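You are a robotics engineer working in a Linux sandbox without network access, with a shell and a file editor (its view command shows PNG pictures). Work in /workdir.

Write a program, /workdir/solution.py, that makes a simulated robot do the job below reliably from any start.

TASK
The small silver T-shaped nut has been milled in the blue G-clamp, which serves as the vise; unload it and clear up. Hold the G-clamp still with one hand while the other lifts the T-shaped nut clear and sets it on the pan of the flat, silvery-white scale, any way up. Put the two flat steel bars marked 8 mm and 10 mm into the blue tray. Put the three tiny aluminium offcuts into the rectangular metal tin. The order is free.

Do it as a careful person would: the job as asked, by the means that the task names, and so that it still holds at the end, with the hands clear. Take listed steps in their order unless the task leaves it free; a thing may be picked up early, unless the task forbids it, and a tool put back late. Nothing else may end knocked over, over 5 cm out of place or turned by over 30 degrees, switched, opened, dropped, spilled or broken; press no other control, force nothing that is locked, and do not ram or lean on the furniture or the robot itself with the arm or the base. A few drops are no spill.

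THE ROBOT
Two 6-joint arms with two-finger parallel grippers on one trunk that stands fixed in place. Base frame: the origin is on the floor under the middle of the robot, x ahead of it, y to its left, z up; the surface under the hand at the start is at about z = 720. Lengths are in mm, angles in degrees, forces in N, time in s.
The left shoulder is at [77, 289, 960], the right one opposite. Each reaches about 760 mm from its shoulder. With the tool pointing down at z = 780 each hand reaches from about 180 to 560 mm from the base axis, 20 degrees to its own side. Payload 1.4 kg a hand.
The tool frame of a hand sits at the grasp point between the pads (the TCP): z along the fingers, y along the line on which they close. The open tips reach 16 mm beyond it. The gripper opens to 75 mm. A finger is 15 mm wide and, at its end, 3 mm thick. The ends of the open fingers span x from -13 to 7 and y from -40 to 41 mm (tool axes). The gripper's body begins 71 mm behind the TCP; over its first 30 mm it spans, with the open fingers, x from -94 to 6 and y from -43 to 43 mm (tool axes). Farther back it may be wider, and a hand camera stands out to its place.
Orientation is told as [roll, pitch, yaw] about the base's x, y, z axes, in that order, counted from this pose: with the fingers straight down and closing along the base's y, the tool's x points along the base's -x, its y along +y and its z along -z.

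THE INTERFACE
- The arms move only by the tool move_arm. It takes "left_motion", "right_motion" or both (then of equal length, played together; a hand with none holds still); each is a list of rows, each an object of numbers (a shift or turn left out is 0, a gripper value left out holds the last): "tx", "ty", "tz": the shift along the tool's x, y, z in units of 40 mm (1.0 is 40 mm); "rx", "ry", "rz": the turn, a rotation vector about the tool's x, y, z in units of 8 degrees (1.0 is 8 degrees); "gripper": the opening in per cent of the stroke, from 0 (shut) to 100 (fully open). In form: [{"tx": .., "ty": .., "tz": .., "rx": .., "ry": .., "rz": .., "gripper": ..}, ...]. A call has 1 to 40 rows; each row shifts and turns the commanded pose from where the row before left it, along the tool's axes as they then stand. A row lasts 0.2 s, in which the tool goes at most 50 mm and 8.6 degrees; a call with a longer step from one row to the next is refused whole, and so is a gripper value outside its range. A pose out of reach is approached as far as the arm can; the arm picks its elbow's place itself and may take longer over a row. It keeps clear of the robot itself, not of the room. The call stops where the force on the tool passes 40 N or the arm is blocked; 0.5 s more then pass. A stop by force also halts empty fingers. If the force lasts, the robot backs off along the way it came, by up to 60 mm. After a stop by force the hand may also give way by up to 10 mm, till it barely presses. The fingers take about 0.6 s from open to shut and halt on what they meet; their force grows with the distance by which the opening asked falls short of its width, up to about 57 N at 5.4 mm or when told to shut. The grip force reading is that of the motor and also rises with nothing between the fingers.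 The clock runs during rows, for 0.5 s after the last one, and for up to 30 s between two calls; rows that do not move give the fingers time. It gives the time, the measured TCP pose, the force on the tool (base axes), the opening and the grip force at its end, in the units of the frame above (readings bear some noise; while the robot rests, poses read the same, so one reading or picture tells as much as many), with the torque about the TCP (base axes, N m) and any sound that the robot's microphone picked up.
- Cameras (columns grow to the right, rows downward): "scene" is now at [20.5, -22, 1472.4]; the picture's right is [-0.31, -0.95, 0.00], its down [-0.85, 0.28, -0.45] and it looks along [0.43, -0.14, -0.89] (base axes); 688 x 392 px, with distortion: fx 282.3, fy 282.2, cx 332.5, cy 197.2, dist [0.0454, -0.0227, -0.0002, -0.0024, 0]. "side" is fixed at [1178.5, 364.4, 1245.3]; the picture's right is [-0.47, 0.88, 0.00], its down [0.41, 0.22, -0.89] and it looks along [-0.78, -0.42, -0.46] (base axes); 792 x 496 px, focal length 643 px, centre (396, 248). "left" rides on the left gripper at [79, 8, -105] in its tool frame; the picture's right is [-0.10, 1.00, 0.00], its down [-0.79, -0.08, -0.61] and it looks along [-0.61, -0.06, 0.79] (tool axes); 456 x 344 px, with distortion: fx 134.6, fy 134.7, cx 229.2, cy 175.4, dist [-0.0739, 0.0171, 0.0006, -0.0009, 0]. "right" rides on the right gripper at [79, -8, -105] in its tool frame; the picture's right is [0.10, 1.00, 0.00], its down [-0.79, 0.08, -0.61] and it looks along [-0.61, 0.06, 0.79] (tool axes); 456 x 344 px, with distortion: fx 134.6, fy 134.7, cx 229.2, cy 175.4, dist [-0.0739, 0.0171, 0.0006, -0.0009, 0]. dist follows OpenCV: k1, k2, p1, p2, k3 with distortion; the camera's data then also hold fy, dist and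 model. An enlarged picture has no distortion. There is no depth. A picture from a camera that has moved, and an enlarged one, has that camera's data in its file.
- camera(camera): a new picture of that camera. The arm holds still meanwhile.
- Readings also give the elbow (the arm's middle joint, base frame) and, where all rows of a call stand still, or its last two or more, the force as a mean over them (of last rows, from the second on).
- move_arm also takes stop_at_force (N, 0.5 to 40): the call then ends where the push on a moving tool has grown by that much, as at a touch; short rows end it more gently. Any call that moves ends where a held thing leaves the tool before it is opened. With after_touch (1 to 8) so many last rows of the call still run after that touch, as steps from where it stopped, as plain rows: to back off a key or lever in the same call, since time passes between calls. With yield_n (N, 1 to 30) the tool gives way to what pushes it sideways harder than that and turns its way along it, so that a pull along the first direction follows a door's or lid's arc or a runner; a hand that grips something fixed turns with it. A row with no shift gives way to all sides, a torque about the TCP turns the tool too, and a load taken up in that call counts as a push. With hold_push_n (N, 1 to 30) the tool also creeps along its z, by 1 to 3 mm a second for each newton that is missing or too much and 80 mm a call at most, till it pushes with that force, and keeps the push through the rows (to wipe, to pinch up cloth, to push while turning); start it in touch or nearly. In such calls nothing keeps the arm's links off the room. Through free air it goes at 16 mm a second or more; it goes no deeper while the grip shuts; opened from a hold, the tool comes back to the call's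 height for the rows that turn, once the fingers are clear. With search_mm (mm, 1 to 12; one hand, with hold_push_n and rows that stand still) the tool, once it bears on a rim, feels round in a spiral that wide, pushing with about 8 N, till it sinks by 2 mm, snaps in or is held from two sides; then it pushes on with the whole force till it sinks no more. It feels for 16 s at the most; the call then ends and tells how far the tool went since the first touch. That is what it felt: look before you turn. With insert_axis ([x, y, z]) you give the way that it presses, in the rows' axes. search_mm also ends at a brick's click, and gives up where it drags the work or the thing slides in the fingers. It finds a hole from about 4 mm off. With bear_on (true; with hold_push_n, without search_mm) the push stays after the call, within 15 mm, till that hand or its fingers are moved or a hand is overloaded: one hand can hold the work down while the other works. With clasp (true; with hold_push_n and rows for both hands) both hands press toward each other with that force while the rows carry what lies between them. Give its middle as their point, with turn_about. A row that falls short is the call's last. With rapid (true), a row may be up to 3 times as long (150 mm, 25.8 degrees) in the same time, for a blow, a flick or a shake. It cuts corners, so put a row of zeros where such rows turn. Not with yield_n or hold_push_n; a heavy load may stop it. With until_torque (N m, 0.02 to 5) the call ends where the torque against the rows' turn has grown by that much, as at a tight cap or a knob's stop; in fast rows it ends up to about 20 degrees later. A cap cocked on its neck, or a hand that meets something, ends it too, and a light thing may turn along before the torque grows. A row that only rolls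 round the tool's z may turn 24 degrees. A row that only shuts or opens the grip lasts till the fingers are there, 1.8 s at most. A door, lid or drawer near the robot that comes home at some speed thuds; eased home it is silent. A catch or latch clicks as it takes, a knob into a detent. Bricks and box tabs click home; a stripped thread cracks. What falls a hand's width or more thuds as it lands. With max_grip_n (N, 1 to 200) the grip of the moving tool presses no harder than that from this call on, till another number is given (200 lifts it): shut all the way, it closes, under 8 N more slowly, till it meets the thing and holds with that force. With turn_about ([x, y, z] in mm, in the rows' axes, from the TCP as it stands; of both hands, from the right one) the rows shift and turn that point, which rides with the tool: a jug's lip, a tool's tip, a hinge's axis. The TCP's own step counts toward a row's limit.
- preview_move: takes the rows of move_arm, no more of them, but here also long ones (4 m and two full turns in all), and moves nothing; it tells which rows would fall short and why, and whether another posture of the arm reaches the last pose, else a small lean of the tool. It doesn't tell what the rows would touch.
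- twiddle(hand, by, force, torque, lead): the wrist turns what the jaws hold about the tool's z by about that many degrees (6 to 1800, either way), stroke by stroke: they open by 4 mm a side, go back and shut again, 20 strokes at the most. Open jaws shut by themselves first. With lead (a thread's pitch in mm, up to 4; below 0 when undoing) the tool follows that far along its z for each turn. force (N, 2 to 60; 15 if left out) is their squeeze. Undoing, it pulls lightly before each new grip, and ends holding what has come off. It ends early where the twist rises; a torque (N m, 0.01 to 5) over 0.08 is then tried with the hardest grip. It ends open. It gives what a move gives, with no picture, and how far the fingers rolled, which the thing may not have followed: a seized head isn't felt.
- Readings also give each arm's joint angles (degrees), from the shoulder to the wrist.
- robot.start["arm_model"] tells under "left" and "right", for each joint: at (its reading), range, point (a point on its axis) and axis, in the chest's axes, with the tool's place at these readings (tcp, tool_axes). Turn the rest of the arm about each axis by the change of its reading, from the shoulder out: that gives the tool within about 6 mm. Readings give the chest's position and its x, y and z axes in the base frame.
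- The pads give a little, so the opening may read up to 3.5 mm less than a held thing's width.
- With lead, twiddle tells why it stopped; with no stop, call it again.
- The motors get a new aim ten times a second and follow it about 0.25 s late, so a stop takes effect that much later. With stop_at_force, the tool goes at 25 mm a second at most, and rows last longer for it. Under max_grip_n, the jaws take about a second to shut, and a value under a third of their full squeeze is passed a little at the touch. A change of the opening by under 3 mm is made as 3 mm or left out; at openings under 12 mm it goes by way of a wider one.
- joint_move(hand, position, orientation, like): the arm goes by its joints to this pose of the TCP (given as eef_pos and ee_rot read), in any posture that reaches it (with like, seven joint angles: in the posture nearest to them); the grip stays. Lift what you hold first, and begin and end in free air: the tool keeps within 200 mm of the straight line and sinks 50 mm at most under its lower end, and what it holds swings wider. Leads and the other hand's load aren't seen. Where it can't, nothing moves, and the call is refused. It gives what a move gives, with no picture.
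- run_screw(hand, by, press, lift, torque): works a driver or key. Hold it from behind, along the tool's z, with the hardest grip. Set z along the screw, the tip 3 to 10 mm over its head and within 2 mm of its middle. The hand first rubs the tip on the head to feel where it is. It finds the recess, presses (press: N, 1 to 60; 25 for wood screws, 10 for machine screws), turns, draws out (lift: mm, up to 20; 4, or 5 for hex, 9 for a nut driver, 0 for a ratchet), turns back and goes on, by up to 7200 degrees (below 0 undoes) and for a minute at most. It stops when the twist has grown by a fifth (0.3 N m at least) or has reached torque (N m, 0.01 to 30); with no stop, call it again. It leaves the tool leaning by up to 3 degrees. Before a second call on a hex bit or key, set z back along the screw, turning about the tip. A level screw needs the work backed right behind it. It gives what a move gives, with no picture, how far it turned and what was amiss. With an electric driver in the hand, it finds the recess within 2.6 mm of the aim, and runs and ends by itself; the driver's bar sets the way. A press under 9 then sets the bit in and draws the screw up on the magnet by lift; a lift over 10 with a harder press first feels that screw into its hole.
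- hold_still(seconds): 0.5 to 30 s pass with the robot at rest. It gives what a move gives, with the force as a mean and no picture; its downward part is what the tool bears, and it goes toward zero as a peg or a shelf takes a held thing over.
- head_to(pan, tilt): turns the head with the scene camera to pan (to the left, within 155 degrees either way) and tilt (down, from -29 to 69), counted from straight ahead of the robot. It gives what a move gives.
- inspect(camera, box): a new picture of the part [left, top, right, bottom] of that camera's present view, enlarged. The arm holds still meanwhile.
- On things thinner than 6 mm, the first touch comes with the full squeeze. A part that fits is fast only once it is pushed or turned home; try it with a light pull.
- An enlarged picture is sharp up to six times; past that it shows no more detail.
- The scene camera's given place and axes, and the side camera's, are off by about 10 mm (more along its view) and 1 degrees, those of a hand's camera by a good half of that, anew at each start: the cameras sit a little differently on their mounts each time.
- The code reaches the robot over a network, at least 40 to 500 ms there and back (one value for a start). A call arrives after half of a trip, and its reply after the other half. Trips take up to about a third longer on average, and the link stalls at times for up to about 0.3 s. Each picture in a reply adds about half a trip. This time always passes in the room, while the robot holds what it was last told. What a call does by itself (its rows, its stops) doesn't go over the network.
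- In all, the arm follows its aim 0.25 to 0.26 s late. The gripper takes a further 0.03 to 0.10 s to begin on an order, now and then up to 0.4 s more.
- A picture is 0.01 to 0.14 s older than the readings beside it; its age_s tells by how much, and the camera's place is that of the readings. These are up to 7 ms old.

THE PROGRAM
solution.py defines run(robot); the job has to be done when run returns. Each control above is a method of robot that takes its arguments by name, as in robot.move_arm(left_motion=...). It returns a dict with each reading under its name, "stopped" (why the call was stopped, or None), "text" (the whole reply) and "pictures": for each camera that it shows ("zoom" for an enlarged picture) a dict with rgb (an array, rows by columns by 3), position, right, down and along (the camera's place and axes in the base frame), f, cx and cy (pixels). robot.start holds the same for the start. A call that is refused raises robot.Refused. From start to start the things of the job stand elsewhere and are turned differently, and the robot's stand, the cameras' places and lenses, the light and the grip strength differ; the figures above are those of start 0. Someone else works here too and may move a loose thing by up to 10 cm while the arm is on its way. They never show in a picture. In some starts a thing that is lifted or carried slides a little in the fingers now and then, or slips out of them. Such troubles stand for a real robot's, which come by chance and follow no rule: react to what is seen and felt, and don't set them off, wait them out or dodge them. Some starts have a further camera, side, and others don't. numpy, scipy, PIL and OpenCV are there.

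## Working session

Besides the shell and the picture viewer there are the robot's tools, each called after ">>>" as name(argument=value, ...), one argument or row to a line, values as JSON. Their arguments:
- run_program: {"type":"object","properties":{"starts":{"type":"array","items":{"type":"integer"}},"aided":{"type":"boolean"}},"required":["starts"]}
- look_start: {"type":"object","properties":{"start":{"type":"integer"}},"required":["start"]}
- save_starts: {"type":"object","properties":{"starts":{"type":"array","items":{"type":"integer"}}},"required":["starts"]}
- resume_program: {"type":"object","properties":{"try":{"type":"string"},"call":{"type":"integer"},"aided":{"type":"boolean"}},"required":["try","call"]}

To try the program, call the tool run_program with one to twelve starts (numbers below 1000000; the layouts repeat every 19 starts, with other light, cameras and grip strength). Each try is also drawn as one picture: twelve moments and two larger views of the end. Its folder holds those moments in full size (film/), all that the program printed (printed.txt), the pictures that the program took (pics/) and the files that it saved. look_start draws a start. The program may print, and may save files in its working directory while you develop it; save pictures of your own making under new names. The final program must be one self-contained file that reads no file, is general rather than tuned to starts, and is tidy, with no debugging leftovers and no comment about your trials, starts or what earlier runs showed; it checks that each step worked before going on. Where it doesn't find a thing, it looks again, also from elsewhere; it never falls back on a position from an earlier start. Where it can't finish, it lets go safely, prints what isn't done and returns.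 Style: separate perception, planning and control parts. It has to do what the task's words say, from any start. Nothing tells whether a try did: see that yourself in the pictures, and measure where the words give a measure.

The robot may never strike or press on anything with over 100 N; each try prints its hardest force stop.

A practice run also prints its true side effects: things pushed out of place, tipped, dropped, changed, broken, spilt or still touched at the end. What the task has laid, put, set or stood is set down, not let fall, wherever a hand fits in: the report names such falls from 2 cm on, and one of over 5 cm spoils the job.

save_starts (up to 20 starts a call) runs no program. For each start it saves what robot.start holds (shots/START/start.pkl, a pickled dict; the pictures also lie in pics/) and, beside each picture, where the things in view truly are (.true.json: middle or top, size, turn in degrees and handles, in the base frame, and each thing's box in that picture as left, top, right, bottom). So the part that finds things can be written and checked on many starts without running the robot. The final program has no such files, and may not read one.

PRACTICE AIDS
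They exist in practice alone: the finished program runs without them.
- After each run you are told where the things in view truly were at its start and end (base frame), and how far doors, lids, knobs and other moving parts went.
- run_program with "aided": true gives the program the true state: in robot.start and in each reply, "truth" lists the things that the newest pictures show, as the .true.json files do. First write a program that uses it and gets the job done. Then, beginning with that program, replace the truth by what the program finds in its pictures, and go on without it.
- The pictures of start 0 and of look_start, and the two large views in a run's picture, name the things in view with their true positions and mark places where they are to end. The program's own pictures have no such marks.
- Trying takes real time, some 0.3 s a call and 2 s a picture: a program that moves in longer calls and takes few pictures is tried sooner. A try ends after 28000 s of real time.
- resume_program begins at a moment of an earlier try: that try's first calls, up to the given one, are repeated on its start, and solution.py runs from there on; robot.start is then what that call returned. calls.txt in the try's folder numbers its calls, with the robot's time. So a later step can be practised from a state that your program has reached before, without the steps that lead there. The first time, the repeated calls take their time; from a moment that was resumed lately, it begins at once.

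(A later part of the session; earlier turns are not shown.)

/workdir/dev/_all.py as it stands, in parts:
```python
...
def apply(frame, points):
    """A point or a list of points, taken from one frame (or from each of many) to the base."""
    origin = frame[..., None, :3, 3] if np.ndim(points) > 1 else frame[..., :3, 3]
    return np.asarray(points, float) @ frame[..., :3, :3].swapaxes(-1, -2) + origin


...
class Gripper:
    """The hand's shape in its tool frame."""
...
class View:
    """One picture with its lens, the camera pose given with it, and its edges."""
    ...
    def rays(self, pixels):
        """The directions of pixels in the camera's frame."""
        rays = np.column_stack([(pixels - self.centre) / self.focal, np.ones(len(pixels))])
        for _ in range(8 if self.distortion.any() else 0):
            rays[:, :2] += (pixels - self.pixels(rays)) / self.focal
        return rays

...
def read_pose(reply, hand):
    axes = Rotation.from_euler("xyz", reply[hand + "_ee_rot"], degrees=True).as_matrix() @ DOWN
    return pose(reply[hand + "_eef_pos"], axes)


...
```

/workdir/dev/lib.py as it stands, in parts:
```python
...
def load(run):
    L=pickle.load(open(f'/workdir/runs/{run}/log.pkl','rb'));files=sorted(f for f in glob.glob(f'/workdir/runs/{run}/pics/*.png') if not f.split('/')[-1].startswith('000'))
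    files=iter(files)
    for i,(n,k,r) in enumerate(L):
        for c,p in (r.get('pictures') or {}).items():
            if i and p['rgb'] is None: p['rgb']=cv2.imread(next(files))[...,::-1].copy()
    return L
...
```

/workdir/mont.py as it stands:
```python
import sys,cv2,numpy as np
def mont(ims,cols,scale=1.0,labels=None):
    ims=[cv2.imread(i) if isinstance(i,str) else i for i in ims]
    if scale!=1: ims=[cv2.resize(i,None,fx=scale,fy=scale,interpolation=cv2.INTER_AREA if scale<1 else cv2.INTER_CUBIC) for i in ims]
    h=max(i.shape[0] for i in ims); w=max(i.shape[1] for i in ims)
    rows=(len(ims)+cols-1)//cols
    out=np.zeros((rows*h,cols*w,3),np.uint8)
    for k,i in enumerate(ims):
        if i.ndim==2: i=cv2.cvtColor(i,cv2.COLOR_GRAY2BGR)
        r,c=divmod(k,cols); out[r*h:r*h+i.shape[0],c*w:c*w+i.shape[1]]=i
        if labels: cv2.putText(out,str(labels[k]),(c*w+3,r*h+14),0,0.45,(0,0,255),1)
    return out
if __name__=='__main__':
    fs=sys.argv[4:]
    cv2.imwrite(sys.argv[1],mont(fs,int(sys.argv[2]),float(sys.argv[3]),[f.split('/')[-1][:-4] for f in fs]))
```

>>> run_program(
  starts=[9,10,11,12,13,14,15,16,17,18,101,1003],
  aided=true,
)

```text
start 9: the program ran to its end; ended at 355 s after 204 calls; force stops 0; side effects: none; picture: runs/016_start9/film.png
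truly, at the start (base frame, mm): g clamp middle [550.0, 30.0, 733.0], turned 0.0 degrees; t-slot nut middle [602.0, 17.0, 729.0], turned -90.0 degrees; parts scale pan top [510.0, -302.0, 738.0], turned 0.0 degrees; steel parallel middle [432.0, 117.0, 725.0], turned -179.0 degrees; hardware tray middle [455.0, -111.0, 735.0], turned -168.0 degrees; steel parallel middle [612.0, -150.0, 724.0], turned -89.0 degrees; aluminium offcut middle [614.0, 298.0, 726.0], turned -151.0 degrees; offcut tin middle [502.0, 363.0, 745.0], turned 89.0 degrees; aluminium offcut middle [492.0, 242.0, 726.0], turned -164.0 degrees; aluminium offcut middle [396.0, 169.0, 726.0], turned -56.0 degrees; parts scale middle [510.0, -320.0, 729.0], turned 0.0 degrees; parts scale tare button middle [565.0, -406.0, 739.0], slid to -0.0 (shut 0.0, open 2.0)
truly, at the end (base frame, mm): g clamp middle [553.0, 31.0, 733.0], turned 5.0 degrees; t-slot nut middle [512.0, -301.0, 747.0], turned -95.0 degrees; parts scale pan top [510.0, -302.0, 738.0], turned 0.0 degrees; steel parallel middle [425.0, -120.0, 729.0], turned 131.0 degrees; hardware tray middle [455.0, -111.0, 735.0], turned -168.0 degrees; steel parallel middle [494.0, -97.0, 728.0], turned -108.0 degrees; aluminium offcut middle [499.0, 325.0, 730.0], turned -96.0 degrees; offcut tin middle [501.0, 363.0, 745.0], turned 89.0 degrees; aluminium offcut middle [502.0, 363.0, 730.0], turned -83.0 degrees; aluminium offcut middle [503.0, 402.0, 730.0], turned -78.0 degrees
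truly, parts that move: parts scale tare button slides from 0 (shut) to 2 (open) mm: -0 at the start, -0 to -0 on the way, -0 at the end
placed offcut 0.87
placed offcut 0.81
placed offcut 0.81
placed bar 0.88
placed bar 0.89
placed nut 0.79

start 10: the program ran to its end; ended at 390 s after 202 calls; force stops 0; side effects: none; picture: runs/016_start10/film.png
truly, at the start (base frame, mm): g clamp middle [450.0, -184.0, 733.0], turned 0.0 degrees; t-slot nut middle [502.0, -197.0, 729.0], turned -90.0 degrees; parts scale pan top [410.0, -516.0, 738.0], turned 0.0 degrees; steel parallel middle [295.0, -52.0, 725.0], turned -104.0 degrees; hardware tray middle [340.0, -332.0, 735.0], turned 15.0 degrees; steel parallel middle [475.0, -336.0, 724.0], turned -65.0 degrees; aluminium offcut middle [521.0, 50.0, 726.0], turned 33.0 degrees; offcut tin middle [339.0, 226.0, 745.0], turned 110.0 degrees; aluminium offcut middle [411.0, 39.0, 726.0], turned 113.0 degrees; aluminium offcut middle [457.0, 24.0, 726.0], turned -125.0 degrees; parts scale middle [410.0, -534.0, 729.0], turned 0.0 degrees; spanner middle [610.0, -284.0, 725.0], turned -78.0 degrees; parts scale tare button middle [465.0, -620.0, 739.0], slid to -0.0 (shut 0.0, open 2.0)
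truly, at the end (base frame, mm): g clamp middle [451.0, -185.0, 733.0], turned 0.0 degrees; t-slot nut middle [408.0, -514.0, 747.0], turned -126.0 degrees; parts scale pan top [410.0, -516.0, 738.0], turned 0.0 degrees; steel parallel middle [370.0, -320.0, 729.0], turned 137.0 degrees; hardware tray middle [340.0, -332.0, 735.0], turned 15.0 degrees; steel parallel middle [308.0, -340.0, 728.0], turned -43.0 degrees; aluminium offcut middle [357.0, 193.0, 730.0], turned 24.0 degrees; offcut tin middle [339.0, 226.0, 745.0], turned 110.0 degrees; aluminium offcut middle [339.0, 226.0, 730.0], turned 79.0 degrees; aluminium offcut middle [323.0, 266.0, 730.0], turned -61.0 degrees; parts scale middle [410.0, -534.0, 729.0], turned 0.0 degrees
truly, parts that move: parts scale tare button slides from 0 (shut) to 2 (open) mm: -0 at the start, -0 to -0 on the way, -0 at the end
placed offcut 0.87
placed offcut 0.93
placed offcut 0.8
placed bar 0.76
placed bar 0.8
placed nut 0.69

start 11: the program ran to its end; ended at 203 s after 136 calls; force stops 0; side effects: none; picture: runs/016_start11/film.png
truly, at the start (base frame, mm): g clamp middle [500.0, -53.0, 733.0], turned 0.0 degrees; t-slot nut middle [552.0, -66.0, 729.0], turned -90.0 degrees; parts scale pan top [460.0, -385.0, 738.0], turned 0.0 degrees; steel parallel middle [445.0, 49.0, 725.0], turned 125.0 degrees; hardware tray middle [399.0, -185.0, 735.0], turned 173.0 degrees; steel parallel middle [559.0, -186.0, 724.0], turned -81.0 degrees; aluminium offcut middle [585.0, 114.0, 726.0], turned -140.0 degrees; offcut tin middle [470.0, 255.0, 745.0], turned -136.0 degrees; aluminium offcut middle [534.0, 31.0, 726.0], turned -35.0 degrees; aluminium offcut middle [346.0, 204.0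, 726.0], turned -99.0 degrees; parts scale middle [460.0, -403.0, 729.0], turned 0.0 degrees
truly, at the end (base frame, mm): g clamp middle [500.0, -53.0, 733.0], turned 0.0 degrees; t-slot nut middle [552.0, -66.0, 729.0], turned -90.0 degrees; parts scale pan top [460.0, -385.0, 738.0], turned 0.0 degrees; steel parallel middle [445.0, 49.0, 725.0], turned 125.0 degrees; hardware tray middle [399.0, -185.0, 735.0], turned 173.0 degrees; steel parallel middle [554.0, -187.0, 724.0], turned -77.0 degrees; aluminium offcut middle [468.0, 258.0, 730.0], turned 165.0 degrees; offcut tin middle [470.0, 255.0, 745.0], turned -136.0 degrees; aluminium offcut middle [498.0, 282.0, 730.0], turned 42.0 degrees; aluminium offcut middle [444.0, 228.0, 730.0], turned -46.0 degrees
truly, parts that move: parts scale tare button slides from 0 (shut) to 2 (open) mm: -0 at the start, -0 to -0 on the way, -0 at the end
placed offcut 0.85
placed offcut 0.77
placed offcut 0.83
Trouble: the right arm stopped in row 6 (right hand): the held thing left the tool; the commanded pose is now the measured one
Traceback (most recent call last):
  File "/workdir/dev/dbg.py", line 76, in main
    try: G['run'](R)
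         ~~~~~~~~^^^
  File "/workdir/dev/_all.py", line 1647, in run
    Job(robot).run()
    ~~~~~~~~~~~~~~^^
  File "/workdir/dev/_all.py", line 1489, in run
    if not self.work():
           ~~~~~~~~~^^
  File "/workdir/dev/_all.py", line 1534, in work
    self.put_away(thing, goal)
    ~~~~~~~~~~~~~^^^^^^^^^^^^^
  File "/workdir/dev/_all.py", line 1582, in put_away
    holder = self.world.all(goal.holder)[0]
             ~~~~~~~~~~~~~~~~~~~~~~~~~~~^^^
IndexError: list index out of range

start 12: the program ran to its end; ended at 112 s after 62 calls; force stops 0; side effects: aluminium offcut was let fall 4 cm into its place; picture: runs/016_start12/film.png
truly, at the start (base frame, mm): g clamp middle [527.0, 251.0, 733.0], turned 45.0 degrees; t-slot nut middle [573.0, 279.0, 729.0], turned -45.0 degrees; parts scale pan top [733.0, -12.0, 738.0], turned 45.0 degrees; steel parallel middle [401.0, 124.0, 725.0], turned -67.0 degrees; hardware tray middle [580.0, 71.0, 735.0], turned 45.0 degrees; steel parallel middle [689.0, 146.0, 724.0], turned -132.0 degrees; aluminium offcut middle [556.0, 573.0, 726.0], turned -54.0 degrees; offcut tin middle [245.0, 517.0, 745.0], turned 35.0 degrees; aluminium offcut middle [293.0, 343.0, 726.0], turned -80.0 degrees; aluminium offcut middle [275.0, 298.0, 726.0], turned -65.0 degrees; ball-nose milling tool middle [475.0, 692.0, 750.0], turned 53.0 degrees
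truly, at the end (base frame, mm): g clamp middle [527.0, 251.0, 733.0], turned 45.0 degrees; t-slot nut middle [573.0, 279.0, 729.0], turned -45.0 degrees; parts scale pan top [733.0, -12.0, 738.0], turned 45.0 degrees; steel parallel middle [401.0, 124.0, 725.0], turned -67.0 degrees; hardware tray middle [580.0, 71.0, 735.0], turned 45.0 degrees; steel parallel middle [689.0, 146.0, 724.0], turned -132.0 degrees; aluminium offcut middle [243.0, 518.0, 730.0], turned -44.0 degrees; offcut tin middle [245.0, 517.0, 745.0], turned 35.0 degrees; aluminium offcut middle [293.0, 343.0, 726.0], turned -80.0 degrees; aluminium offcut middle [275.0, 298.0, 726.0], turned -65.0 degrees; aluminium test block middle [148.0, 884.0, 740.0], turned -40.0 degrees
truly, parts that move: parts scale tare button slides from 0 (shut) to 2 (open) mm: -0 at the start, -0 to -0 on the way, -0 at the end
Trouble: the left arm did not get where it was sent

    try: G['run'](R)
         ~~~~~~~~^^^
  File "/workdir/dev/_all.py", line 1647, in run
    Job(robot).run()
    ~~~~~~~~~~~~~~^^
  File "/workdir/dev/_all.py", line 1493, in run
    self.recover()
    ~~~~~~~~~~~~^^
  File "/workdir/dev/_all.py", line 1507, in recover
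    hand.park()
    ~~~~~~~~~^^
  File "/workdir/dev/_all.py", line 1422, in park
    self.travel(self.model.tool(self.arm.parking))
    ~~~~~~~~~~~^^^^^^^^^^^^^^^^^^^^^^^^^^^^^^^^^^^
  File "/workdir/dev/dbg.py", line 47, in new
    r=old(s,*a,**k)
  File "/workdir/dev/_all.py", line 1409, in travel
    self.arm.follow(self.model.reading(route), opening=opening, rest=2)
    ~~~~~~~~~~~~~~~^^^^^^^^^^^^^^^^^^^^^^^^^^^^^^^^^^^^^^^^^^^^^^^^^^^^
  File "/workdir/dev/_all.py", line 1340, in follow
    raise Trouble(f"the {self.hand} arm did not get where it was sent")
lib.Trouble: the left arm did not get where it was sent

start 13: the program ran to its end; ended at 216 s after 98 calls; force stops 0; side effects: none; picture: runs/016_start13/film.png
truly, at the start (base frame, mm): g clamp middle [450.0, -189.0, 733.0], turned 0.0 degrees; t-slot nut middle [502.0, -202.0, 729.0], turned -90.0 degrees; parts scale pan top [410.0, -521.0, 738.0], turned 0.0 degrees; steel parallel middle [280.0, -196.0, 725.0], turned 93.0 degrees; hardware tray middle [360.0, -354.0, 735.0], turned 0.0 degrees; steel parallel middle [479.0, -356.0, 724.0], turned 94.0 degrees; aluminium offcut middle [639.0, 9.0, 726.0], turned 159.0 degrees; offcut tin middle [493.0, 116.0, 745.0], turned 14.0 degrees; aluminium offcut middle [513.0, -8.0, 726.0], turned -17.0 degrees; aluminium offcut middle [278.0, 20.0, 726.0], turned 9.0 degrees; parts scale middle [410.0, -539.0, 729.0], turned 0.0 degrees; spanner middle [610.0, -288.0, 725.0], turned -78.0 degrees; parts scale tare button middle [465.0, -625.0, 739.0], slid to -0.0 (shut 0.0, open 2.0)
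truly, at the end (base frame, mm): g clamp middle [450.0, -189.0, 733.0], turned 0.0 degrees; t-slot nut middle [502.0, -202.0, 729.0], turned -90.0 degrees; parts scale pan top [410.0, -521.0, 738.0], turned 0.0 degrees; steel parallel middle [280.0, -196.0, 725.0], turned 93.0 degrees; hardware tray middle [360.0, -354.0, 735.0], turned 0.0 degrees; steel parallel middle [479.0, -356.0, 724.0], turned 94.0 degrees; aluminium offcut middle [495.0, 124.0, 730.0], turned 121.0 degrees; offcut tin middle [493.0, 116.0, 745.0], turned 14.0 degrees; aluminium offcut middle [458.0, 106.0, 730.0], turned 11.0 degrees; aluminium offcut middle [278.0, 20.0, 726.0], turned 9.0 degrees; parts scale middle [410.0, -539.0, 729.0], turned 0.0 degrees
truly, parts that move: parts scale tare button slides from 0 (shut) to 2 (open) mm: -0 at the start, -0 to -0 on the way, -0 at the end
placed offcut 0.83
placed offcut 0.54
Trouble: the left arm did not get where it was sent

    try: G['run'](R)
         ~~~~~~~~^^^
  File "/workdir/dev/_all.py", line 1647, in run
    Job(robot).run()
    ~~~~~~~~~~~~~~^^
  File "/workdir/dev/_all.py", line 1493, in run
    self.recover()
    ~~~~~~~~~~~~^^
  File "/workdir/dev/_all.py", line 1507, in recover
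    hand.park()
    ~~~~~~~~~^^
  File "/workdir/dev/_all.py", line 1422, in park
    self.travel(self.model.tool(self.arm.parking))
    ~~~~~~~~~~~^^^^^^^^^^^^^^^^^^^^^^^^^^^^^^^^^^^
  File "/workdir/dev/dbg.py", line 47, in new
    r=old(s,*a,**k)
  File "/workdir/dev/_all.py", line 1409, in travel
    self.arm.follow(self.model.reading(route), opening=opening, rest=2)
    ~~~~~~~~~~~~~~~^^^^^^^^^^^^^^^^^^^^^^^^^^^^^^^^^^^^^^^^^^^^^^^^^^^^
  File "/workdir/dev/_all.py", line 1340, in follow
    raise Trouble(f"the {self.hand} arm did not get where it was sent")
lib.Trouble: the left arm did not get where it was sent

start 14: the program ran to its end; ended at 380 s after 201 calls; force stops 0; side effects: none; picture: runs/016_start14/film.png
truly, at the start (base frame, mm): g clamp middle [500.0, -63.0, 733.0], turned 0.0 degrees; t-slot nut middle [552.0, -76.0, 729.0], turned -90.0 degrees; parts scale pan top [460.0, -395.0, 738.0], turned 0.0 degrees; steel parallel middle [330.0, 19.0, 725.0], turned 162.0 degrees; hardware tray middle [368.0, -192.0, 735.0], turned 7.0 degrees; steel parallel middle [522.0, -213.0, 724.0], turned -42.0 degrees; aluminium offcut middle [644.0, 184.0, 726.0], turned -47.0 degrees; offcut tin middle [540.0, 386.0, 745.0], turned 26.0 degrees; aluminium offcut middle [515.0, 145.0, 726.0], turned -4.0 degrees; aluminium offcut middle [468.0, 225.0, 726.0], turned -123.0 degrees; parts scale middle [460.0, -413.0, 729.0], turned 0.0 degrees; spanner middle [660.0, -163.0, 725.0], turned -78.0 degrees
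truly, at the end (base frame, mm): g clamp middle [501.0, -64.0, 733.0], turned 1.0 degrees; t-slot nut middle [458.0, -394.0, 747.0], turned -102.0 degrees; parts scale pan top [460.0, -395.0, 738.0], turned 0.0 degrees; steel parallel middle [400.0, -187.0, 729.0], turned -168.0 degrees; hardware tray middle [368.0, -192.0, 735.0], turned 7.0 degrees; steel parallel middle [328.0, -200.0, 728.0], turned 99.0 degrees; aluminium offcut middle [543.0, 386.0, 730.0], turned 16.0 degrees; offcut tin middle [540.0, 386.0, 745.0], turned 26.0 degrees; aluminium offcut middle [505.0, 367.0, 730.0], turned 113.0 degrees; aluminium offcut middle [573.0, 402.0, 730.0], turned -63.0 degrees
truly, parts that move: parts scale tare button slides from 0 (shut) to 2 (open) mm: -0 at the start, -0 to -0 on the way, -0 at the end
placed offcut 0.84
placed offcut 0.76
placed offcut 0.78
placed bar 0.82
placed bar 0.83
placed nut 0.77

start 15: the program ran to its end; ended at 340 s after 213 calls; force stops 0; side effects: none; picture: runs/016_start15/film.png
truly, at the start (base frame, mm): g clamp middle [500.0, 26.0, 733.0], turned 0.0 degrees; t-slot nut middle [552.0, 13.0, 729.0], turned -90.0 degrees; parts scale pan top [460.0, -306.0, 738.0], turned 0.0 degrees; steel parallel middle [353.0, 140.0, 725.0], turned -80.0 degrees; hardware tray middle [410.0, -139.0, 735.0], turned 0.0 degrees; steel parallel middle [555.0, -80.0, 724.0], turned -42.0 degrees; aluminium offcut middle [664.0, 237.0, 726.0], turned 101.0 degrees; offcut tin middle [364.0, 321.0, 745.0], turned 66.0 degrees; aluminium offcut middle [511.0, 129.0, 726.0], turned 77.0 degrees; aluminium offcut middle [552.0, 128.0, 726.0], turned 43.0 degrees; parts scale middle [460.0, -324.0, 729.0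], turned 0.0 degrees
truly, at the end (base frame, mm): g clamp middle [505.0, 29.0, 733.0], turned 8.0 degrees; t-slot nut middle [544.0, 21.0, 729.0], turned -85.0 degrees; parts scale pan top [460.0, -306.0, 738.0], turned 0.0 degrees; steel parallel middle [376.0, -137.0, 729.0], turned -77.0 degrees; hardware tray middle [410.0, -139.0, 735.0], turned 0.0 degrees; steel parallel middle [442.0, -135.0, 728.0], turned -63.0 degrees; aluminium offcut middle [385.0, 358.0, 730.0], turned 138.0 degrees; offcut tin middle [364.0, 321.0, 745.0], turned 66.0 degrees; aluminium offcut middle [343.0, 285.0, 730.0], turned -122.0 degrees; aluminium offcut middle [368.0, 320.0, 730.0], turned 84.0 degrees
truly, parts that move: parts scale tare button slides from 0 (shut) to 2 (open) mm: -0 at the start, -0 to -0 on the way, -0 at the end
placed offcut 0.81
placed offcut 0.65
placed offcut 0.64
Trouble: the left arm stopped in row 5 (left hand): the held thing left the tool; the commanded pose is now the measured one
placed bar 0.86
placed bar 0.73
Trouble: the right arm stopped in row 6 (right hand): the held thing left the tool; the commanded pose is now the measured one

start 16: the program ran to its end; ended at 332 s after 205 calls; force stops 0; side effects: none; picture: runs/016_start16/film.png
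truly, at the start (base frame, mm): g clamp middle [500.0, -64.0, 733.0], turned 0.0 degrees; t-slot nut middle [552.0, -77.0, 729.0], turned -90.0 degrees; parts scale pan top [460.0, -396.0, 738.0], turned 0.0 degrees; steel parallel middle [345.0, -117.0, 725.0], turned 114.0 degrees; hardware tray middle [410.0, -229.0, 735.0], turned 0.0 degrees; steel parallel middle [562.0, -249.0, 724.0], turned 133.0 degrees; aluminium offcut middle [654.0, 194.0, 726.0], turned -108.0 degrees; offcut tin middle [536.0, 244.0, 745.0], turned -73.0 degrees; aluminium offcut middle [507.0, 26.0, 726.0], turned -27.0 degrees; aluminium offcut middle [407.0, 208.0, 726.0], turned -42.0 degrees; parts scale middle [460.0, -414.0, 729.0], turned 0.0 degrees; spanner middle [660.0, -164.0, 725.0], turned -78.0 degrees
truly, at the end (base frame, mm): g clamp middle [500.0, -64.0, 733.0], turned 0.0 degrees; t-slot nut middle [456.0, -393.0, 747.0], turned -108.0 degrees; parts scale pan top [460.0, -396.0, 738.0], turned 0.0 degrees; steel parallel middle [379.0, -230.0, 729.0], turned -2.0 degrees; hardware tray middle [409.0, -229.0, 735.0], turned 0.0 degrees; steel parallel middle [451.0, -231.0, 728.0], turned -92.0 degrees; aluminium offcut middle [551.0, 209.0, 730.0], turned -143.0 degrees; offcut tin middle [536.0, 244.0, 745.0], turned -73.0 degrees; aluminium offcut middle [538.0, 245.0, 730.0], turned -9.0 degrees; aluminium offcut middle [525.0, 283.0, 730.0], turned -63.0 degrees
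truly, parts that move: parts scale tare button slides from 0 (shut) to 2 (open) mm: -0 at the start, -0 to -0 on the way, -0 at the end
placed offcut 0.85
placed offcut 0.86
placed offcut 0.72
placed bar 0.89
placed bar 0.74
placed nut 0.84

start 17: the program ran to its end; ended at 153 s after 95 calls; force stops 0; side effects: none; picture: runs/016_start17/film.png
truly, at the start (base frame, mm): g clamp middle [450.0, -133.0, 733.0], turned 0.0 degrees; t-slot nut middle [502.0, -146.0, 729.0], turned -90.0 degrees; parts scale pan top [410.0, -465.0, 738.0], turned 0.0 degrees; steel parallel middle [281.0, -73.0, 725.0], turned 55.0 degrees; hardware tray middle [360.0, -298.0, 735.0], turned 0.0 degrees; steel parallel middle [492.0, -303.0, 724.0], turned 27.0 degrees; aluminium offcut middle [570.0, 102.0, 726.0], turned -153.0 degrees; offcut tin middle [403.0, 213.0, 745.0], turned 105.0 degrees; aluminium offcut middle [354.0, 83.0, 726.0], turned 107.0 degrees; aluminium offcut middle [268.0, 1.0, 726.0], turned -70.0 degrees; spanner middle [610.0, -233.0, 725.0], turned -78.0 degrees; parts scale middle [410.0, -483.0, 729.0], turned 0.0 degrees; parts scale tare button middle [465.0, -569.0, 739.0], slid to -0.0 (shut 0.0, open 2.0)
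truly, at the end (base frame, mm): g clamp middle [450.0, -133.0, 733.0], turned 0.0 degrees; t-slot nut middle [502.0, -146.0, 729.0], turned -90.0 degrees; parts scale pan top [410.0, -465.0, 738.0], turned 0.0 degrees; steel parallel middle [281.0, -73.0, 725.0], turned 55.0 degrees; hardware tray middle [360.0, -298.0, 735.0], turned 0.0 degrees; steel parallel middle [492.0, -303.0, 724.0], turned 27.0 degrees; aluminium offcut middle [403.0, 218.0, 730.0], turned -103.0 degrees; offcut tin middle [408.0, 215.0, 745.0], turned 105.0 degrees; aluminium offcut middle [398.0, 256.0, 730.0], turned 17.0 degrees; aluminium offcut middle [268.0, 1.0, 726.0], turned -70.0 degrees; parts scale middle [410.0, -483.0, 729.0], turned 0.0 degrees
truly, parts that move: parts scale tare button slides from 0 (shut) to 2 (open) mm: -0 at the start, -0 to -0 on the way, -0 at the end
placed offcut 0.79
placed offcut 0.82
Trouble: the left hand missed the offcut

    try: G['run'](R)
         ~~~~~~~~^^^
  File "/workdir/dev/_all.py", line 1647, in run
    Job(robot).run()
    ~~~~~~~~~~~~~~^^
  File "/workdir/dev/_all.py", line 1493, in run
    self.recover()
    ~~~~~~~~~~~~^^
  File "/workdir/dev/_all.py", line 1507, in recover
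    hand.park()
    ~~~~~~~~~^^
  File "/workdir/dev/_all.py", line 1422, in park
    self.travel(self.model.tool(self.arm.parking))
    ~~~~~~~~~~~^^^^^^^^^^^^^^^^^^^^^^^^^^^^^^^^^^^
  File "/workdir/dev/dbg.py", line 47, in new
    r=old(s,*a,**k)
  File "/workdir/dev/_all.py", line 1409, in travel
    self.arm.follow(self.model.reading(route), opening=opening, rest=2)
    ~~~~~~~~~~~~~~~^^^^^^^^^^^^^^^^^^^^^^^^^^^^^^^^^^^^^^^^^^^^^^^^^^^^
  File "/workdir/dev/_all.py", line 1340, in follow
    raise Trouble(f"the {self.hand} arm did not get where it was sent")
lib.Trouble: the left arm did not get where it was sent

start 18: the program ran to its end; ended at 318 s after 208 calls; force stops 0; side effects: none; picture: runs/016_start18/film.png
truly, at the start (base frame, mm): g clamp middle [450.0, -100.0, 733.0], turned 0.0 degrees; t-slot nut middle [502.0, -113.0, 729.0], turned -90.0 degrees; parts scale pan top [410.0, -432.0, 738.0], turned 0.0 degrees; steel parallel middle [338.0, 16.0, 725.0], turned -145.0 degrees; hardware tray middle [339.0, -246.0, 735.0], turned 92.0 degrees; steel parallel middle [466.0, -234.0, 724.0], turned 73.0 degrees; aluminium offcut middle [637.0, 129.0, 726.0], turned 12.0 degrees; offcut tin middle [339.0, 256.0, 745.0], turned -155.0 degrees; aluminium offcut middle [463.0, 12.0, 726.0], turned 73.0 degrees; aluminium offcut middle [509.0, 96.0, 726.0], turned 24.0 degrees; parts scale middle [410.0, -450.0, 729.0], turned 0.0 degrees; spanner middle [610.0, -200.0, 725.0], turned -78.0 degrees; parts scale tare button middle [465.0, -536.0, 739.0], slid to -0.0 (shut 0.0, open 2.0)
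truly, at the end (base frame, mm): g clamp middle [453.0, -101.0, 733.0], turned 2.0 degrees; t-slot nut middle [412.0, -431.0, 747.0], turned -113.0 degrees; parts scale pan top [410.0, -432.0, 738.0], turned 0.0 degrees; steel parallel middle [340.0, -280.0, 729.0], turned -172.0 degrees; hardware tray middle [339.0, -246.0, 735.0], turned 92.0 degrees; steel parallel middle [336.0, -210.0, 728.0], turned 6.0 degrees; aluminium offcut middle [342.0, 251.0, 730.0], turned -13.0 degrees; offcut tin middle [340.0, 254.0, 745.0], turned -155.0 degrees; aluminium offcut middle [307.0, 238.0, 730.0], turned -156.0 degrees; aluminium offcut middle [374.0, 272.0, 730.0], turned 24.0 degrees; parts scale middle [410.0, -450.0, 729.0], turned 0.0 degrees
truly, parts that move: parts scale tare button slides from 0 (shut) to 2 (open) mm: -0 at the start, -0 to -0 on the way, -0 at the end
placed offcut 0.95
placed offcut 0.71
placed offcut 0.88
placed bar 0.77
placed bar 0.58
placed nut 0.85

start 101: the program ran to its end; ended at 388 s after 215 calls; force stops 0; side effects: none; picture: runs/016_start101/film.png
truly, at the start (base frame, mm): g clamp middle [550.0, -240.0, 733.0], turned 0.0 degrees; t-slot nut middle [602.0, -253.0, 729.0], turned -90.0 degrees; parts scale pan top [510.0, -572.0, 738.0], turned 0.0 degrees; steel parallel middle [377.0, -211.0, 725.0], turned -58.0 degrees; hardware tray middle [430.0, -392.0, 735.0], turned 13.0 degrees; steel parallel middle [609.0, -418.0, 724.0], turned 13.0 degrees; aluminium offcut middle [725.0, 91.0, 726.0], turned -153.0 degrees; offcut tin middle [415.0, 126.0, 745.0], turned -141.0 degrees; aluminium offcut middle [558.0, 20.0, 726.0], turned -69.0 degrees; aluminium offcut middle [453.0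, -25.0, 726.0], turned -172.0 degrees; parts scale middle [510.0, -590.0, 729.0], turned 0.0 degrees
truly, at the end (base frame, mm): g clamp middle [547.0, -241.0, 733.0], turned -6.0 degrees; t-slot nut middle [509.0, -573.0, 747.0], turned -126.0 degrees; parts scale pan top [510.0, -572.0, 738.0], turned 0.0 degrees; steel parallel middle [393.0, -404.0, 729.0], turned 102.0 degrees; hardware tray middle [430.0, -392.0, 735.0], turned 13.0 degrees; steel parallel middle [464.0, -385.0, 728.0], turned 11.0 degrees; aluminium offcut middle [455.0, 150.0, 730.0], turned -130.0 degrees; offcut tin middle [415.0, 126.0, 745.0], turned -141.0 degrees; aluminium offcut middle [410.0, 121.0, 730.0], turned -53.0 degrees; aluminium offcut middle [384.0, 101.0, 730.0], turned 133.0 degrees
truly, parts that move: parts scale tare button slides from 0 (shut) to 2 (open) mm: -0 at the start, -0 to -0 on the way, -0 at the end
placed offcut 0.86
placed offcut 0.67
placed offcut 0.34
placed bar 0.69
placed bar 0.49
placed nut 0.76

start 1003: the program ran to its end; ended at 327 s after 218 calls; force stops 0; side effects: none; picture: runs/016_start1003/film.png
truly, at the start (base frame, mm): g clamp middle [500.0, 26.0, 733.0], turned 0.0 degrees; t-slot nut middle [552.0, 13.0, 729.0], turned -90.0 degrees; parts scale pan top [460.0, -306.0, 738.0], turned 0.0 degrees; steel parallel middle [353.0, 140.0, 725.0], turned -80.0 degrees; hardware tray middle [410.0, -139.0, 735.0], turned 0.0 degrees; steel parallel middle [555.0, -80.0, 724.0], turned -42.0 degrees; aluminium offcut middle [664.0, 237.0, 726.0], turned 101.0 degrees; offcut tin middle [364.0, 321.0, 745.0], turned 66.0 degrees; aluminium offcut middle [511.0, 129.0, 726.0], turned 77.0 degrees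; aluminium offcut middle [552.0, 128.0, 726.0], turned 43.0 degrees; parts scale middle [460.0, -324.0, 729.0], turned 0.0 degrees; spanner middle [660.0, -74.0, 725.0], turned -78.0 degrees; parts scale tare button middle [515.0, -410.0, 739.0], slid to -0.0 (shut 0.0, open 2.0)
truly, at the end (base frame, mm): g clamp middle [502.0, 27.0, 733.0], turned 2.0 degrees; t-slot nut middle [457.0, -306.0, 747.0], turned -95.0 degrees; parts scale pan top [460.0, -306.0, 738.0], turned 0.0 degrees; steel parallel middle [376.0, -141.0, 729.0], turned -59.0 degrees; hardware tray middle [410.0, -139.0, 735.0], turned 0.0 degrees; steel parallel middle [442.0, -139.0, 728.0], turned -58.0 degrees; aluminium offcut middle [370.0, 322.0, 730.0], turned 83.0 degrees; offcut tin middle [364.0, 321.0, 745.0], turned 66.0 degrees; aluminium offcut middle [382.0, 360.0, 730.0], turned 62.0 degrees; aluminium offcut middle [350.0, 286.0, 730.0], turned 149.0 degrees
truly, parts that move: parts scale tare button slides from 0 (shut) to 2 (open) mm: -0 at the start, -0 to -0 on the way, -0 at the end
Trouble: the offcut is not where it was
placed offcut 0.89
placed offcut 0.8
placed offcut 0.59
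placed bar 0.71
placed bar 0.76
placed nut 0.86
```

```bash
cd /workdir; for s in 12 13 17; do echo == $s; grep -v '^  File\|^    \|^Trace' runs/016_start$s/dbg.txt | tail -22 | cut -c1-260; done
```

```text
== 12
[52 93s]   step left to [544.3 580.1 754.9] err [-0.2 -0.6 -1.6] ang 0.4 open 47.1
[53 94s]   step left to [544.4 580.3 746.5] err [-0.9 -0.9 -1.6] ang 0.4 open 47.1
[54 95s]   step left to [544.7 580.6 739.9] err [-1.7 -0.2 -0.1] ang 0.4 open 47.1
[55 97s] grip left 0 -> 22.0
[56 99s]   step left to [544.  580.4 809.7] err [-0.4 -2.1 -3.6] ang 0.6 open 22.0
[56 99s] SET tin c0.0 [1. 1. 5.]
[57 104s]  travel left to [232.8 524.1 816. ] err [0.4 1.  0. ] open 22.0
[58 104s] observe left tin 0.96/99(-9.7 7.9 0°)
[59 106s] TEXT move_arm left hand out of reach, approached as far as the arm can: row 3 (row 3: the arm would meet the robot's body; short by 7.0 mm and 0.0 degrees)
[59 106s]   step left to [232.6 523.8 789. ] err [-0.8  1.2  8.6] ang 0.7 open 22.0
[60 107s] TEXT move_arm left hand out of reach, approached as far as the arm can: row 3 (row 3: the arm would meet the robot's body; short by 12.0 mm and 0.0 degrees)
[60 107s] PRINT Trouble: the left arm did not get where it was sent
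[61 108s] grip left 38 -> 37.8
[62 112s] TEXT move_arm left hand out of reach, approached as far as the arm can: row 15 (row 15: joint 4 at its end (1 is at the shoulder); short by 7.0 mm and 1.0 degrees)
[62 112s] Traceback (most recent call last):
lib.Trouble: the left arm did not get where it was sent

During handling of the above exception, another exception occurred:

lib.Trouble: the left arm did not get where it was sent

[62 112s] END cpu 18 real 220 mem 507
== 13
[86 190s]   step left to [450.8 102.8 789.1] err [-2.   0.3 -2.7] ang 0.5 open 16.9
[87 192s]   step left to [451.6 102.7 763.1] err [-2.7  1.4 -3.5] ang 0.7 open 16.9
[88 194s]   step left to [452.3 102.2 753.1] err [-1.1  0.9 -3.8] ang 0.3 open 16.9
[89 195s]   step left to [452.1 102.  746.8] err [ 0.1 -1.1 -1.8] ang 0.2 open 16.9
[90 196s] grip left 33 -> 32.9
[91 199s]   step left to [451.6 101.5 816. ] err [ 0.1  0.5 -1.7] ang 0.2 open 32.9
[93 199s] observe left tin 0.80/167(-0.1 -3.3 -1°) offcut 0.72/110(0.8 -1.6 -0°)
[93 199s] PRINT placed offcut 0.54
[93 199s]   accept offcut 0.54 (-0.2 -2.4 -1°)
[93 199s] TAKE offcut left c0.0 l19 r0 s0 m51 o44 w20
[94 205s]  travel left to [273.2  19.1 810.7] err [ 0.6 -0.8 -1.2] open 44.9
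[96 205s] observe left clamp 0.59/167(-3.3 -2.5 -0°) tin 0.86/33(0.0 -3.4 -1°) nut 0.42/51(-3.5 -2.5 -1°) bar 0.58/13(-3.7 -0.7 -0°) offcut 0.69/94(-1.5 -0.6 -0°)
[97 208s] TEXT move_arm left hand out of reach, approached as far as the arm can: row 3 (row 3: the arm would meet the robot's body; short by 11.0 mm and 0.0 degrees)
[97 208s] PRINT Trouble: the left arm did not get where it was sent
[98 216s] Traceback (most recent call last):
lib.Trouble: the left arm did not get where it was sent

During handling of the above exception, another exception occurred:

lib.Trouble: the left arm did not get where it was sent

[98 216s] END cpu 21 real 340 mem 563
== 17
[86 132s] observe left clamp 0.58/74(8.6 -5.2 -1°) tin 0.83/175(7.2 -4.3 -0°) nut 0.41/25(8.3 -5.7 -2°) bar 0.75/39(7.9 -2.4 -1°) offcut 0.70/25(8.5 -2.5 -1°) offcut 0.78/110(9.1 -5.6 -2°)
[86 132s] PRINT placed offcut 0.82
[86 132s]   accept offcut 0.82 (8.8 -4.5 -1°)
[86 132s] TAKE offcut left c1.9 l11 r1 s-15 m57 o47 w19
[87 139s]  travel left to [274.8  -1.8 810.8] err [ 0.2  0.6 -0.5] open 47.0
[89 139s] observe left tray 0.98/51(5.5 -4.2 -1°) clamp 0.72/85(8.6 -5.3 -1°) tin 0.64/91(7.2 -4.4 -0°) bar 0.66/36(6.1 -5.7 -1°) bar 0.63/195(7.9 -2.6 -1°) offcut 0.89/119(8.5 -2.5 -1°)
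[90 142s] TEXT move_arm left hand out of reach, approached as far as the arm can: row 4 (row 4: the arm would meet the robot's body; short by 9.0 mm and 0.0 degrees)
[90 142s]   step left to [274.7  -1.8 766.8] err [ 0.8  3.6 15.4] ang 0.7 open 47.0
[91 142s] observe left clamp 0.67/69(8.6 -5.3 -1°) tin 0.76/30(7.2 -4.4 -0°) bar 0.72/118(7.9 -2.5 -1°) offcut 0.85/63(8.5 -2.4 -1°)
[92 143s] TEXT move_arm left hand out of reach, approached as far as the arm can: row 3 (row 3: the arm would meet the robot's body; short by 7.0 mm and 0.0 degrees)
[92 143s]   step left to [274.8  -1.7 754.8] err [ 0.8  4.4 26.8] ang 0.9 open 47.0
[93 144s] grip left 0 -> 0.0
[94 145s] grip left 47 -> 47.8
[94 145s] PRINT Trouble: the left hand missed the offcut
[95 153s] Traceback (most recent call last):
lib.Trouble: the left hand missed the offcut

During handling of the above exception, another exception occurred:

lib.Trouble: the left arm did not get where it was sent

[95 153s] END cpu 25 real 299 mem 537
```

```bash
cd /workdir; python3 - <<'E'
import cv2,glob
print(sorted(glob.glob('runs/016_start13/*')), sorted(glob.glob('runs/016_start13/film/*')))
E
cat > dev/t26.py <<'E'
from lib import *
for run,idx in (('016_start12',(57,59,60,62)),('016_start13',(94,97,98)),('016_start17',(87,90,92,95))):
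    L=pickle.load(open(f'runs/{run}/log.pkl','rb'))
    for i in idx:
        n,k,r=L[i];print(run,i,n,r['left_eef_pos'],r['left_ee_rot'],r['left_joint angles'],r['left_elbow'],r['chest position'],r['head pan, tilt'])
    print(L[idx[-1]][2]['text'][:900])
E
python3 dev/t26.py
```

```text
['runs/016_start13/calls.txt', 'runs/016_start13/dbg.txt', 'runs/016_start13/film', 'runs/016_start13/film.png', 'runs/016_start13/log.pkl', 'runs/016_start13/ob_027.jpg', 'runs/016_start13/ob_030.jpg', 'runs/016_start13/ob_033.jpg', 'runs/016_start13/ob_038.jpg', 'runs/016_start13/ob_041.jpg', 'runs/016_start13/ob_044.jpg', 'runs/016_start13/ob_051.jpg', 'runs/016_start13/ob_053.jpg', 'runs/016_start13/ob_060.jpg', 'runs/016_start13/ob_070.jpg', 'runs/016_start13/ob_076.jpg', 'runs/016_start13/ob_078.jpg', 'runs/016_start13/ob_085.jpg', 'runs/016_start13/ob_093.jpg', 'runs/016_start13/ob_096.jpg', 'runs/016_start13/pics', 'runs/016_start13/printed.txt', 'runs/016_start13/solution.py'] ['runs/016_start13/film/00_0s.png', 'runs/016_start13/film/01_18s.png', 'runs/016_start13/film/02_26s.png', 'runs/016_start13/film/03_57s.png', 'runs/016_start13/film/04_76s.png', 'runs/016_start13/film/05_89s.png', 'runs/016_start13/film/06_113s.png', 'runs/016_start13/film/07_129s.png', 'runs/016_start13/film/08_144s.png', 'runs/016_start13/film/09_180s.png', 'runs/016_start13/film/10_200s.png', 'runs/016_start13/film/11_216s.png']
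016_start12 57 move_arm [246.1, 525.4, 817.3] [-2.0, -23.9, 50.4] [-51.8, 5.9, 0.0, 139.6, 10.7, 87.4, -1.3] [89.1, 336.9, 1223.2] [-0.1, 0.3, 959.8] [0.0, 58.1]
016_start12 59 move_arm [245.0, 523.1, 799.2] [-2.1, -23.0, 50.4] [-51.6, 9.4, 0.0, 140.8, 6.9, 87.4, -1.2] [99.0, 348.8, 1219.9] [-0.1, 0.3, 959.8] [0.0, 58.1]
016_start12 60 move_arm [244.6, 523.2, 798.3] [-2.1, -22.9, 50.4] [-51.7, 9.5, 0.0, 141.0, 6.6, 87.4, -1.2] [98.9, 350.0, 1219.9] [-0.1, 0.3, 959.8] [0.0, 58.1]
016_start12 62 move_arm [67.9, 556.2, 1036.4] [0.5, -1.3, 89.3] [-88.1, 6.2, 0.0, 84.9, 87.6, 90.5, 1.1] [62.0, 349.1, 1222.0] [-0.1, 0.3, 959.8] [0.0, 58.1]
time_s: 112.1
left_eef_pos: [67.9, 556.2, 1036.4]
left_ee_rot: [0.5, -1.3, 89.3]
left_wrist_force: [0.8, -3.7, -3.9]
left_ft_torque: [0.06, -0.06, -0.05]
left_opening: 37.8
left_grasp_force: 0.1
left_joint angles: [-88.1, 6.2, 0.0, 84.9, 87.6, 90.5, 1.1]
left_elbow: [62.0, 349.1, 1222.0]
left hand out of reach, approached as far as the arm can: row 15 (row 15: joint 4 at its end (1 is at the shoulder); short by 7.0 mm and 1.0 degrees)
right_eef_pos: [59.4, -549.8, 999.5]
right_ee_rot: [-0.2, 0.0, -89.8]
right_wrist_force: [-0.1, 1.3, 1.4]
right_ft_torque: [0.0, 0.07, -0.02]
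right_opening: 75.0
right_grasp_force: 0.1
right_joint angles: [-89.9, 4.8, 0.0, 95.2, 80.0, 90.2, -0.1]
right_elbow: [60.0, -342.0, 1223.0]
left joints allow a turn about the tool's z of: [120.0, -120.0]
chest position: [-0.1, 0.3, 959.8]
chest axes: [[1.0, 0.0, 0.0], [0.0, 1.0, 0.0], [0.0, 0.0, 1.0]]
head pan, tilt:
016_start13 94 move_arm [277.0, 16.5, 810.8] [0.2, -21.6, 10.8] [55.6, 24.8, 0.0, 113.9, 32.4, 109.8, 64.9] [134.0, 192.0, 1199.9] [0.1, -0.1, 959.8] [0.0, 58.0]
016_start13 97 move_arm [276.2, 17.1, 798.4] [0.2, -21.6, 10.8] [55.7, 26.3, 0.0, 115.3, 29.6, 109.8, 64.9] [137.0, 187.0, 1197.0] [0.1, -0.1, 959.8] [0.0, 58.0]
016_start13 98 move_arm [62.6, 551.8, 1031.9] [0.4, 0.0, 89.7] [-89.3, 6.2, 0.0, 86.2, 87.6, 90.4, 0.4] [60.7, 348.1, 1222.0] [0.1, -0.1, 959.8] [0.0, 58.0]
time_s: 216.0
left_eef_pos: [62.6, 551.8, 1031.9]
left_ee_rot: [0.4, 0.0, 89.7]
left_wrist_force: [0.2, 0.0, -2.0]
left_mean force: [0.63, -0.06, -2.61]
left_ft_torque: [0.04, 0.03, 0.04]
left_opening: 44.9
left_grasp_force: 0.2
left_joint angles: [-89.3, 6.2, 0.0, 86.2, 87.6, 90.4, 0.4]
left_elbow: [60.7, 348.1, 1222.0]
right_eef_pos: [60.2, -550.1, 999.4]
right_ee_rot: [0.0, 0.2, -90.0]
right_wrist_force: [-0.5, 0.8, 0.5]
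right_mean force: [0.06, 0.67, 0.16]
right_ft_torque: [0.01, 0.01, 0.0]
right_opening: 37.8
right_grasp_force: 0.2
right_joint angles: [-90.0, 5.1, 0.0, 95.0, 80.2, 90.0, 0.0]
right_elbow: [59.9, -342.9, 1222.9]
left joints allow a turn about the tool's z of: [120.0, -120.0]
chest position: [0.1, -0.1, 959.8]
chest axes: [[1.0, 0.0, 0.0], [0.0, 1.0, 0.0], [0.0, 0.0, 1.0]]
head pan, tilt: [0.0, 58.0]
016_start17 87 move_arm [267.3, -8.1, 809.9] [1.2, -13.6, 3.2] [55.8, 30.4, 0.0, 105.0, 38.5, 102.3, 58.6] [145.9, 172.9, 1188.0] [0.0, -0.2, 959.9] [-0.1, 58.0]
016_start17 90 move_arm [264.7, -6.5, 782.7] [1.4, -13.4, 3.1] [56.1, 33.5, 0.0, 107.3, 33.4, 102.2, 58.7] [153.0, 163.0, 1179.9] [0.0, -0.2, 959.9] [-0.1, 58.0]
016_start17 92 move_arm [264.5, -6.0, 781.8] [1.5, -13.4, 3.1] [56.0, 33.5, 0.0, 107.5, 33.3, 102.2, 58.7] [153.0, 163.0, 1179.9] [0.0, -0.2, 959.9] [-0.1, 58.0]
016_start17 95 move_arm [66.7, 550.2, 1034.0] [0.3, -0.9, 90.1] [-88.5, 5.2, 0.0, 86.6, 87.3, 90.4, 1.6] [61.1, 344.3, 1223.1] [0.0, -0.2, 959.9] [-0.1, 58.0]
time_s: 152.8
left_eef_pos: [66.7, 550.2, 1034.0]
left_ee_rot: [0.3, -0.9, 90.1]
left_wrist_force: [0.5, 0.6, -1.3]
left_mean force: [0.73, 0.85, -1.65]
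left_ft_torque: [0.06, 0.04, 0.01]
left_opening: 47.8
left_grasp_force: 0.0
left_joint angles: [-88.5, 5.2, 0.0, 86.6, 87.3, 90.4, 1.6]
left_elbow: [61.1, 344.3, 1223.1]
right_eef_pos: [60.1, -551.0, 1000.2]
right_ee_rot: [-0.1, -0.2, -89.8]
right_wrist_force: [-0.4, 1.0, -0.3]
right_mean force: [0.04, 0.44, 0.24]
right_ft_torque: [-0.02, -0.01, 0.06]
right_opening: 75.0
right_grasp_force: 0.0
right_joint angles: [-90.0, 4.9, 0.0, 94.9, 80.0, 90.1, -0.2]
right_elbow: [60.1, -343.1, 1223.1]
left joints allow a turn about the tool's z of: [120.0, -120.0]
chest position: [0.0, -0.2, 959.9]
chest axes: [[1.0, 0.0, 0.0], [0.0, 1.0, 0.0], [0.0, 0.0, 1.0]]
head pan, tilt: [-0.1, 58.0]
```

View /workdir/start0/pics/000_side.png

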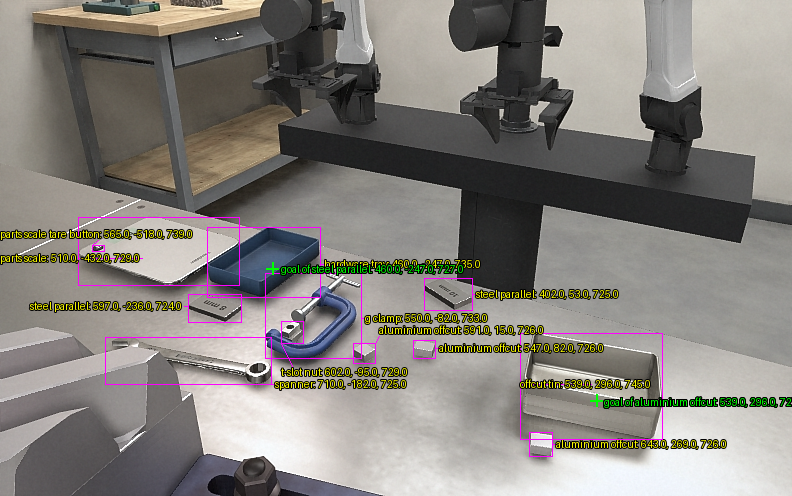

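```bash
cd /workdir; cat > dev/t27.py <<'E'
from lib import *
for run,i in (('016_start12',60),('016_start13',97),('016_start17',92)):
    L=pickle.load(open(f'runs/{run}/log.pkl','rb'));r=L[i][2];T=read_pose(r,'left')
    print(run,apply(T,Gripper.BALLS[-2:,:3]).round(),apply(T,[79,8,-105]).round())
print([k for k in r if not k.startswith(('left_','right_'))], r['stopped'])
st=pickle.load(open('shots/0/start.pkl','rb'));v=View(st['pictures']['side'],'side')
def hit(px,axis,val):
    ray=v.rays(np.array([px],float))[0]@v.given[:3,:3].T;o=v.given[:3,3];return o+ray*(val-o[axis])/ray[axis]
for z in (880,890,900):
  print(z,[hit(p,2,z).round() for p in ((279,122),(752,204),(755,156),(668,170),(358,120))])
for x in (100,110,120,130): print(x,[hit(p,0,x).round() for p in ((279,122),(281,155),(752,204),(741,242))])
print(st['arm_model']['left'])
E
python3 dev/t27.py
```

```text
016_start12 [[167. 423. 874.]
 [155. 434. 874.]] [163. 443. 864.]
016_start13 [[155. -15. 877.]
 [152.   1. 877.]] [165.   4. 867.]
016_start17 [[153. -23. 877.]
 [152.  -7. 878.]] [163.  -6. 866.]
['stopped', 'text', 'time_s', 'left hand out of reach, approached as far as the arm can', "left joints allow a turn about the tool's z of", 'chest position', 'chest axes', 'head pan, tilt', 'truth', 'pictures'] None
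880 [array([ 193., -420.,  880.]), array([204., 418., 880.]), array([-24., 415., 880.]), array([116., 294., 880.]), array([ 108., -290.,  880.])]
890 [array([ 220., -399.,  890.]), array([231., 416., 890.]), array([  9., 414., 890.]), array([145., 296., 890.]), array([ 137., -272.,  890.])]
900 [array([ 247., -377.,  900.]), array([257., 415., 900.]), array([ 42., 412., 900.]), array([174., 298., 900.]), array([ 167., -254.,  900.])]
100 [array([ 100., -494.,  846.]), array([ 100., -496.,  770.]), array([100., 423., 841.]), array([100., 423., 774.])]
110 [array([ 110., -486.,  849.]), array([ 110., -488.,  775.]), array([110., 423., 845.]), array([110., 422., 778.])]
120 [array([ 120., -478.,  853.]), array([ 120., -480.,  779.]), array([120., 422., 848.]), array([120., 422., 783.])]
130 [array([ 130., -470.,  857.]), array([ 130., -472.,  784.]), array([130., 422., 852.]), array([130., 421., 787.])]
{'at': [31.7, 16.57, 0.0, 89.62, 73.36, 89.53, 31.53], 'range': [[-148.0, 173.0], [-88.0, 118.0], [0.0, 0.0], [2.0, 175.0], [-88.0, 88.0], [2.0, 178.0], [-118.0, 118.0]], 'point': [[60.0, 300.0, -40.9], [77.0, 289.5, 0.0], [77.0, 289.5, 0.0], [141.1, 249.9, 253.0], [355.5, 117.5, 242.3], [389.6, 96.5, 168.7], [356.1, 116.8, 133.0]], 'axis': [[0.0, 0.0, -1.0], [0.5254, 0.8508, 0.0], [0.0, 0.0, 0.0], [0.5254, 0.8508, 0.0], [0.5254, 0.8508, 0.0], [0.8508, -0.5254, 0.0079], [-0.0024, 0.0111, 0.9999]], 'slides': [False, False, False, False, False, False, False], 'tcp': [312.4, 115.5, 1.9], 'tool_axes': [[-1.0, 0.0029, -0.0024], [0.003, 0.9999, -0.0111], [0.0024, -0.0111, -0.9999]]}
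```

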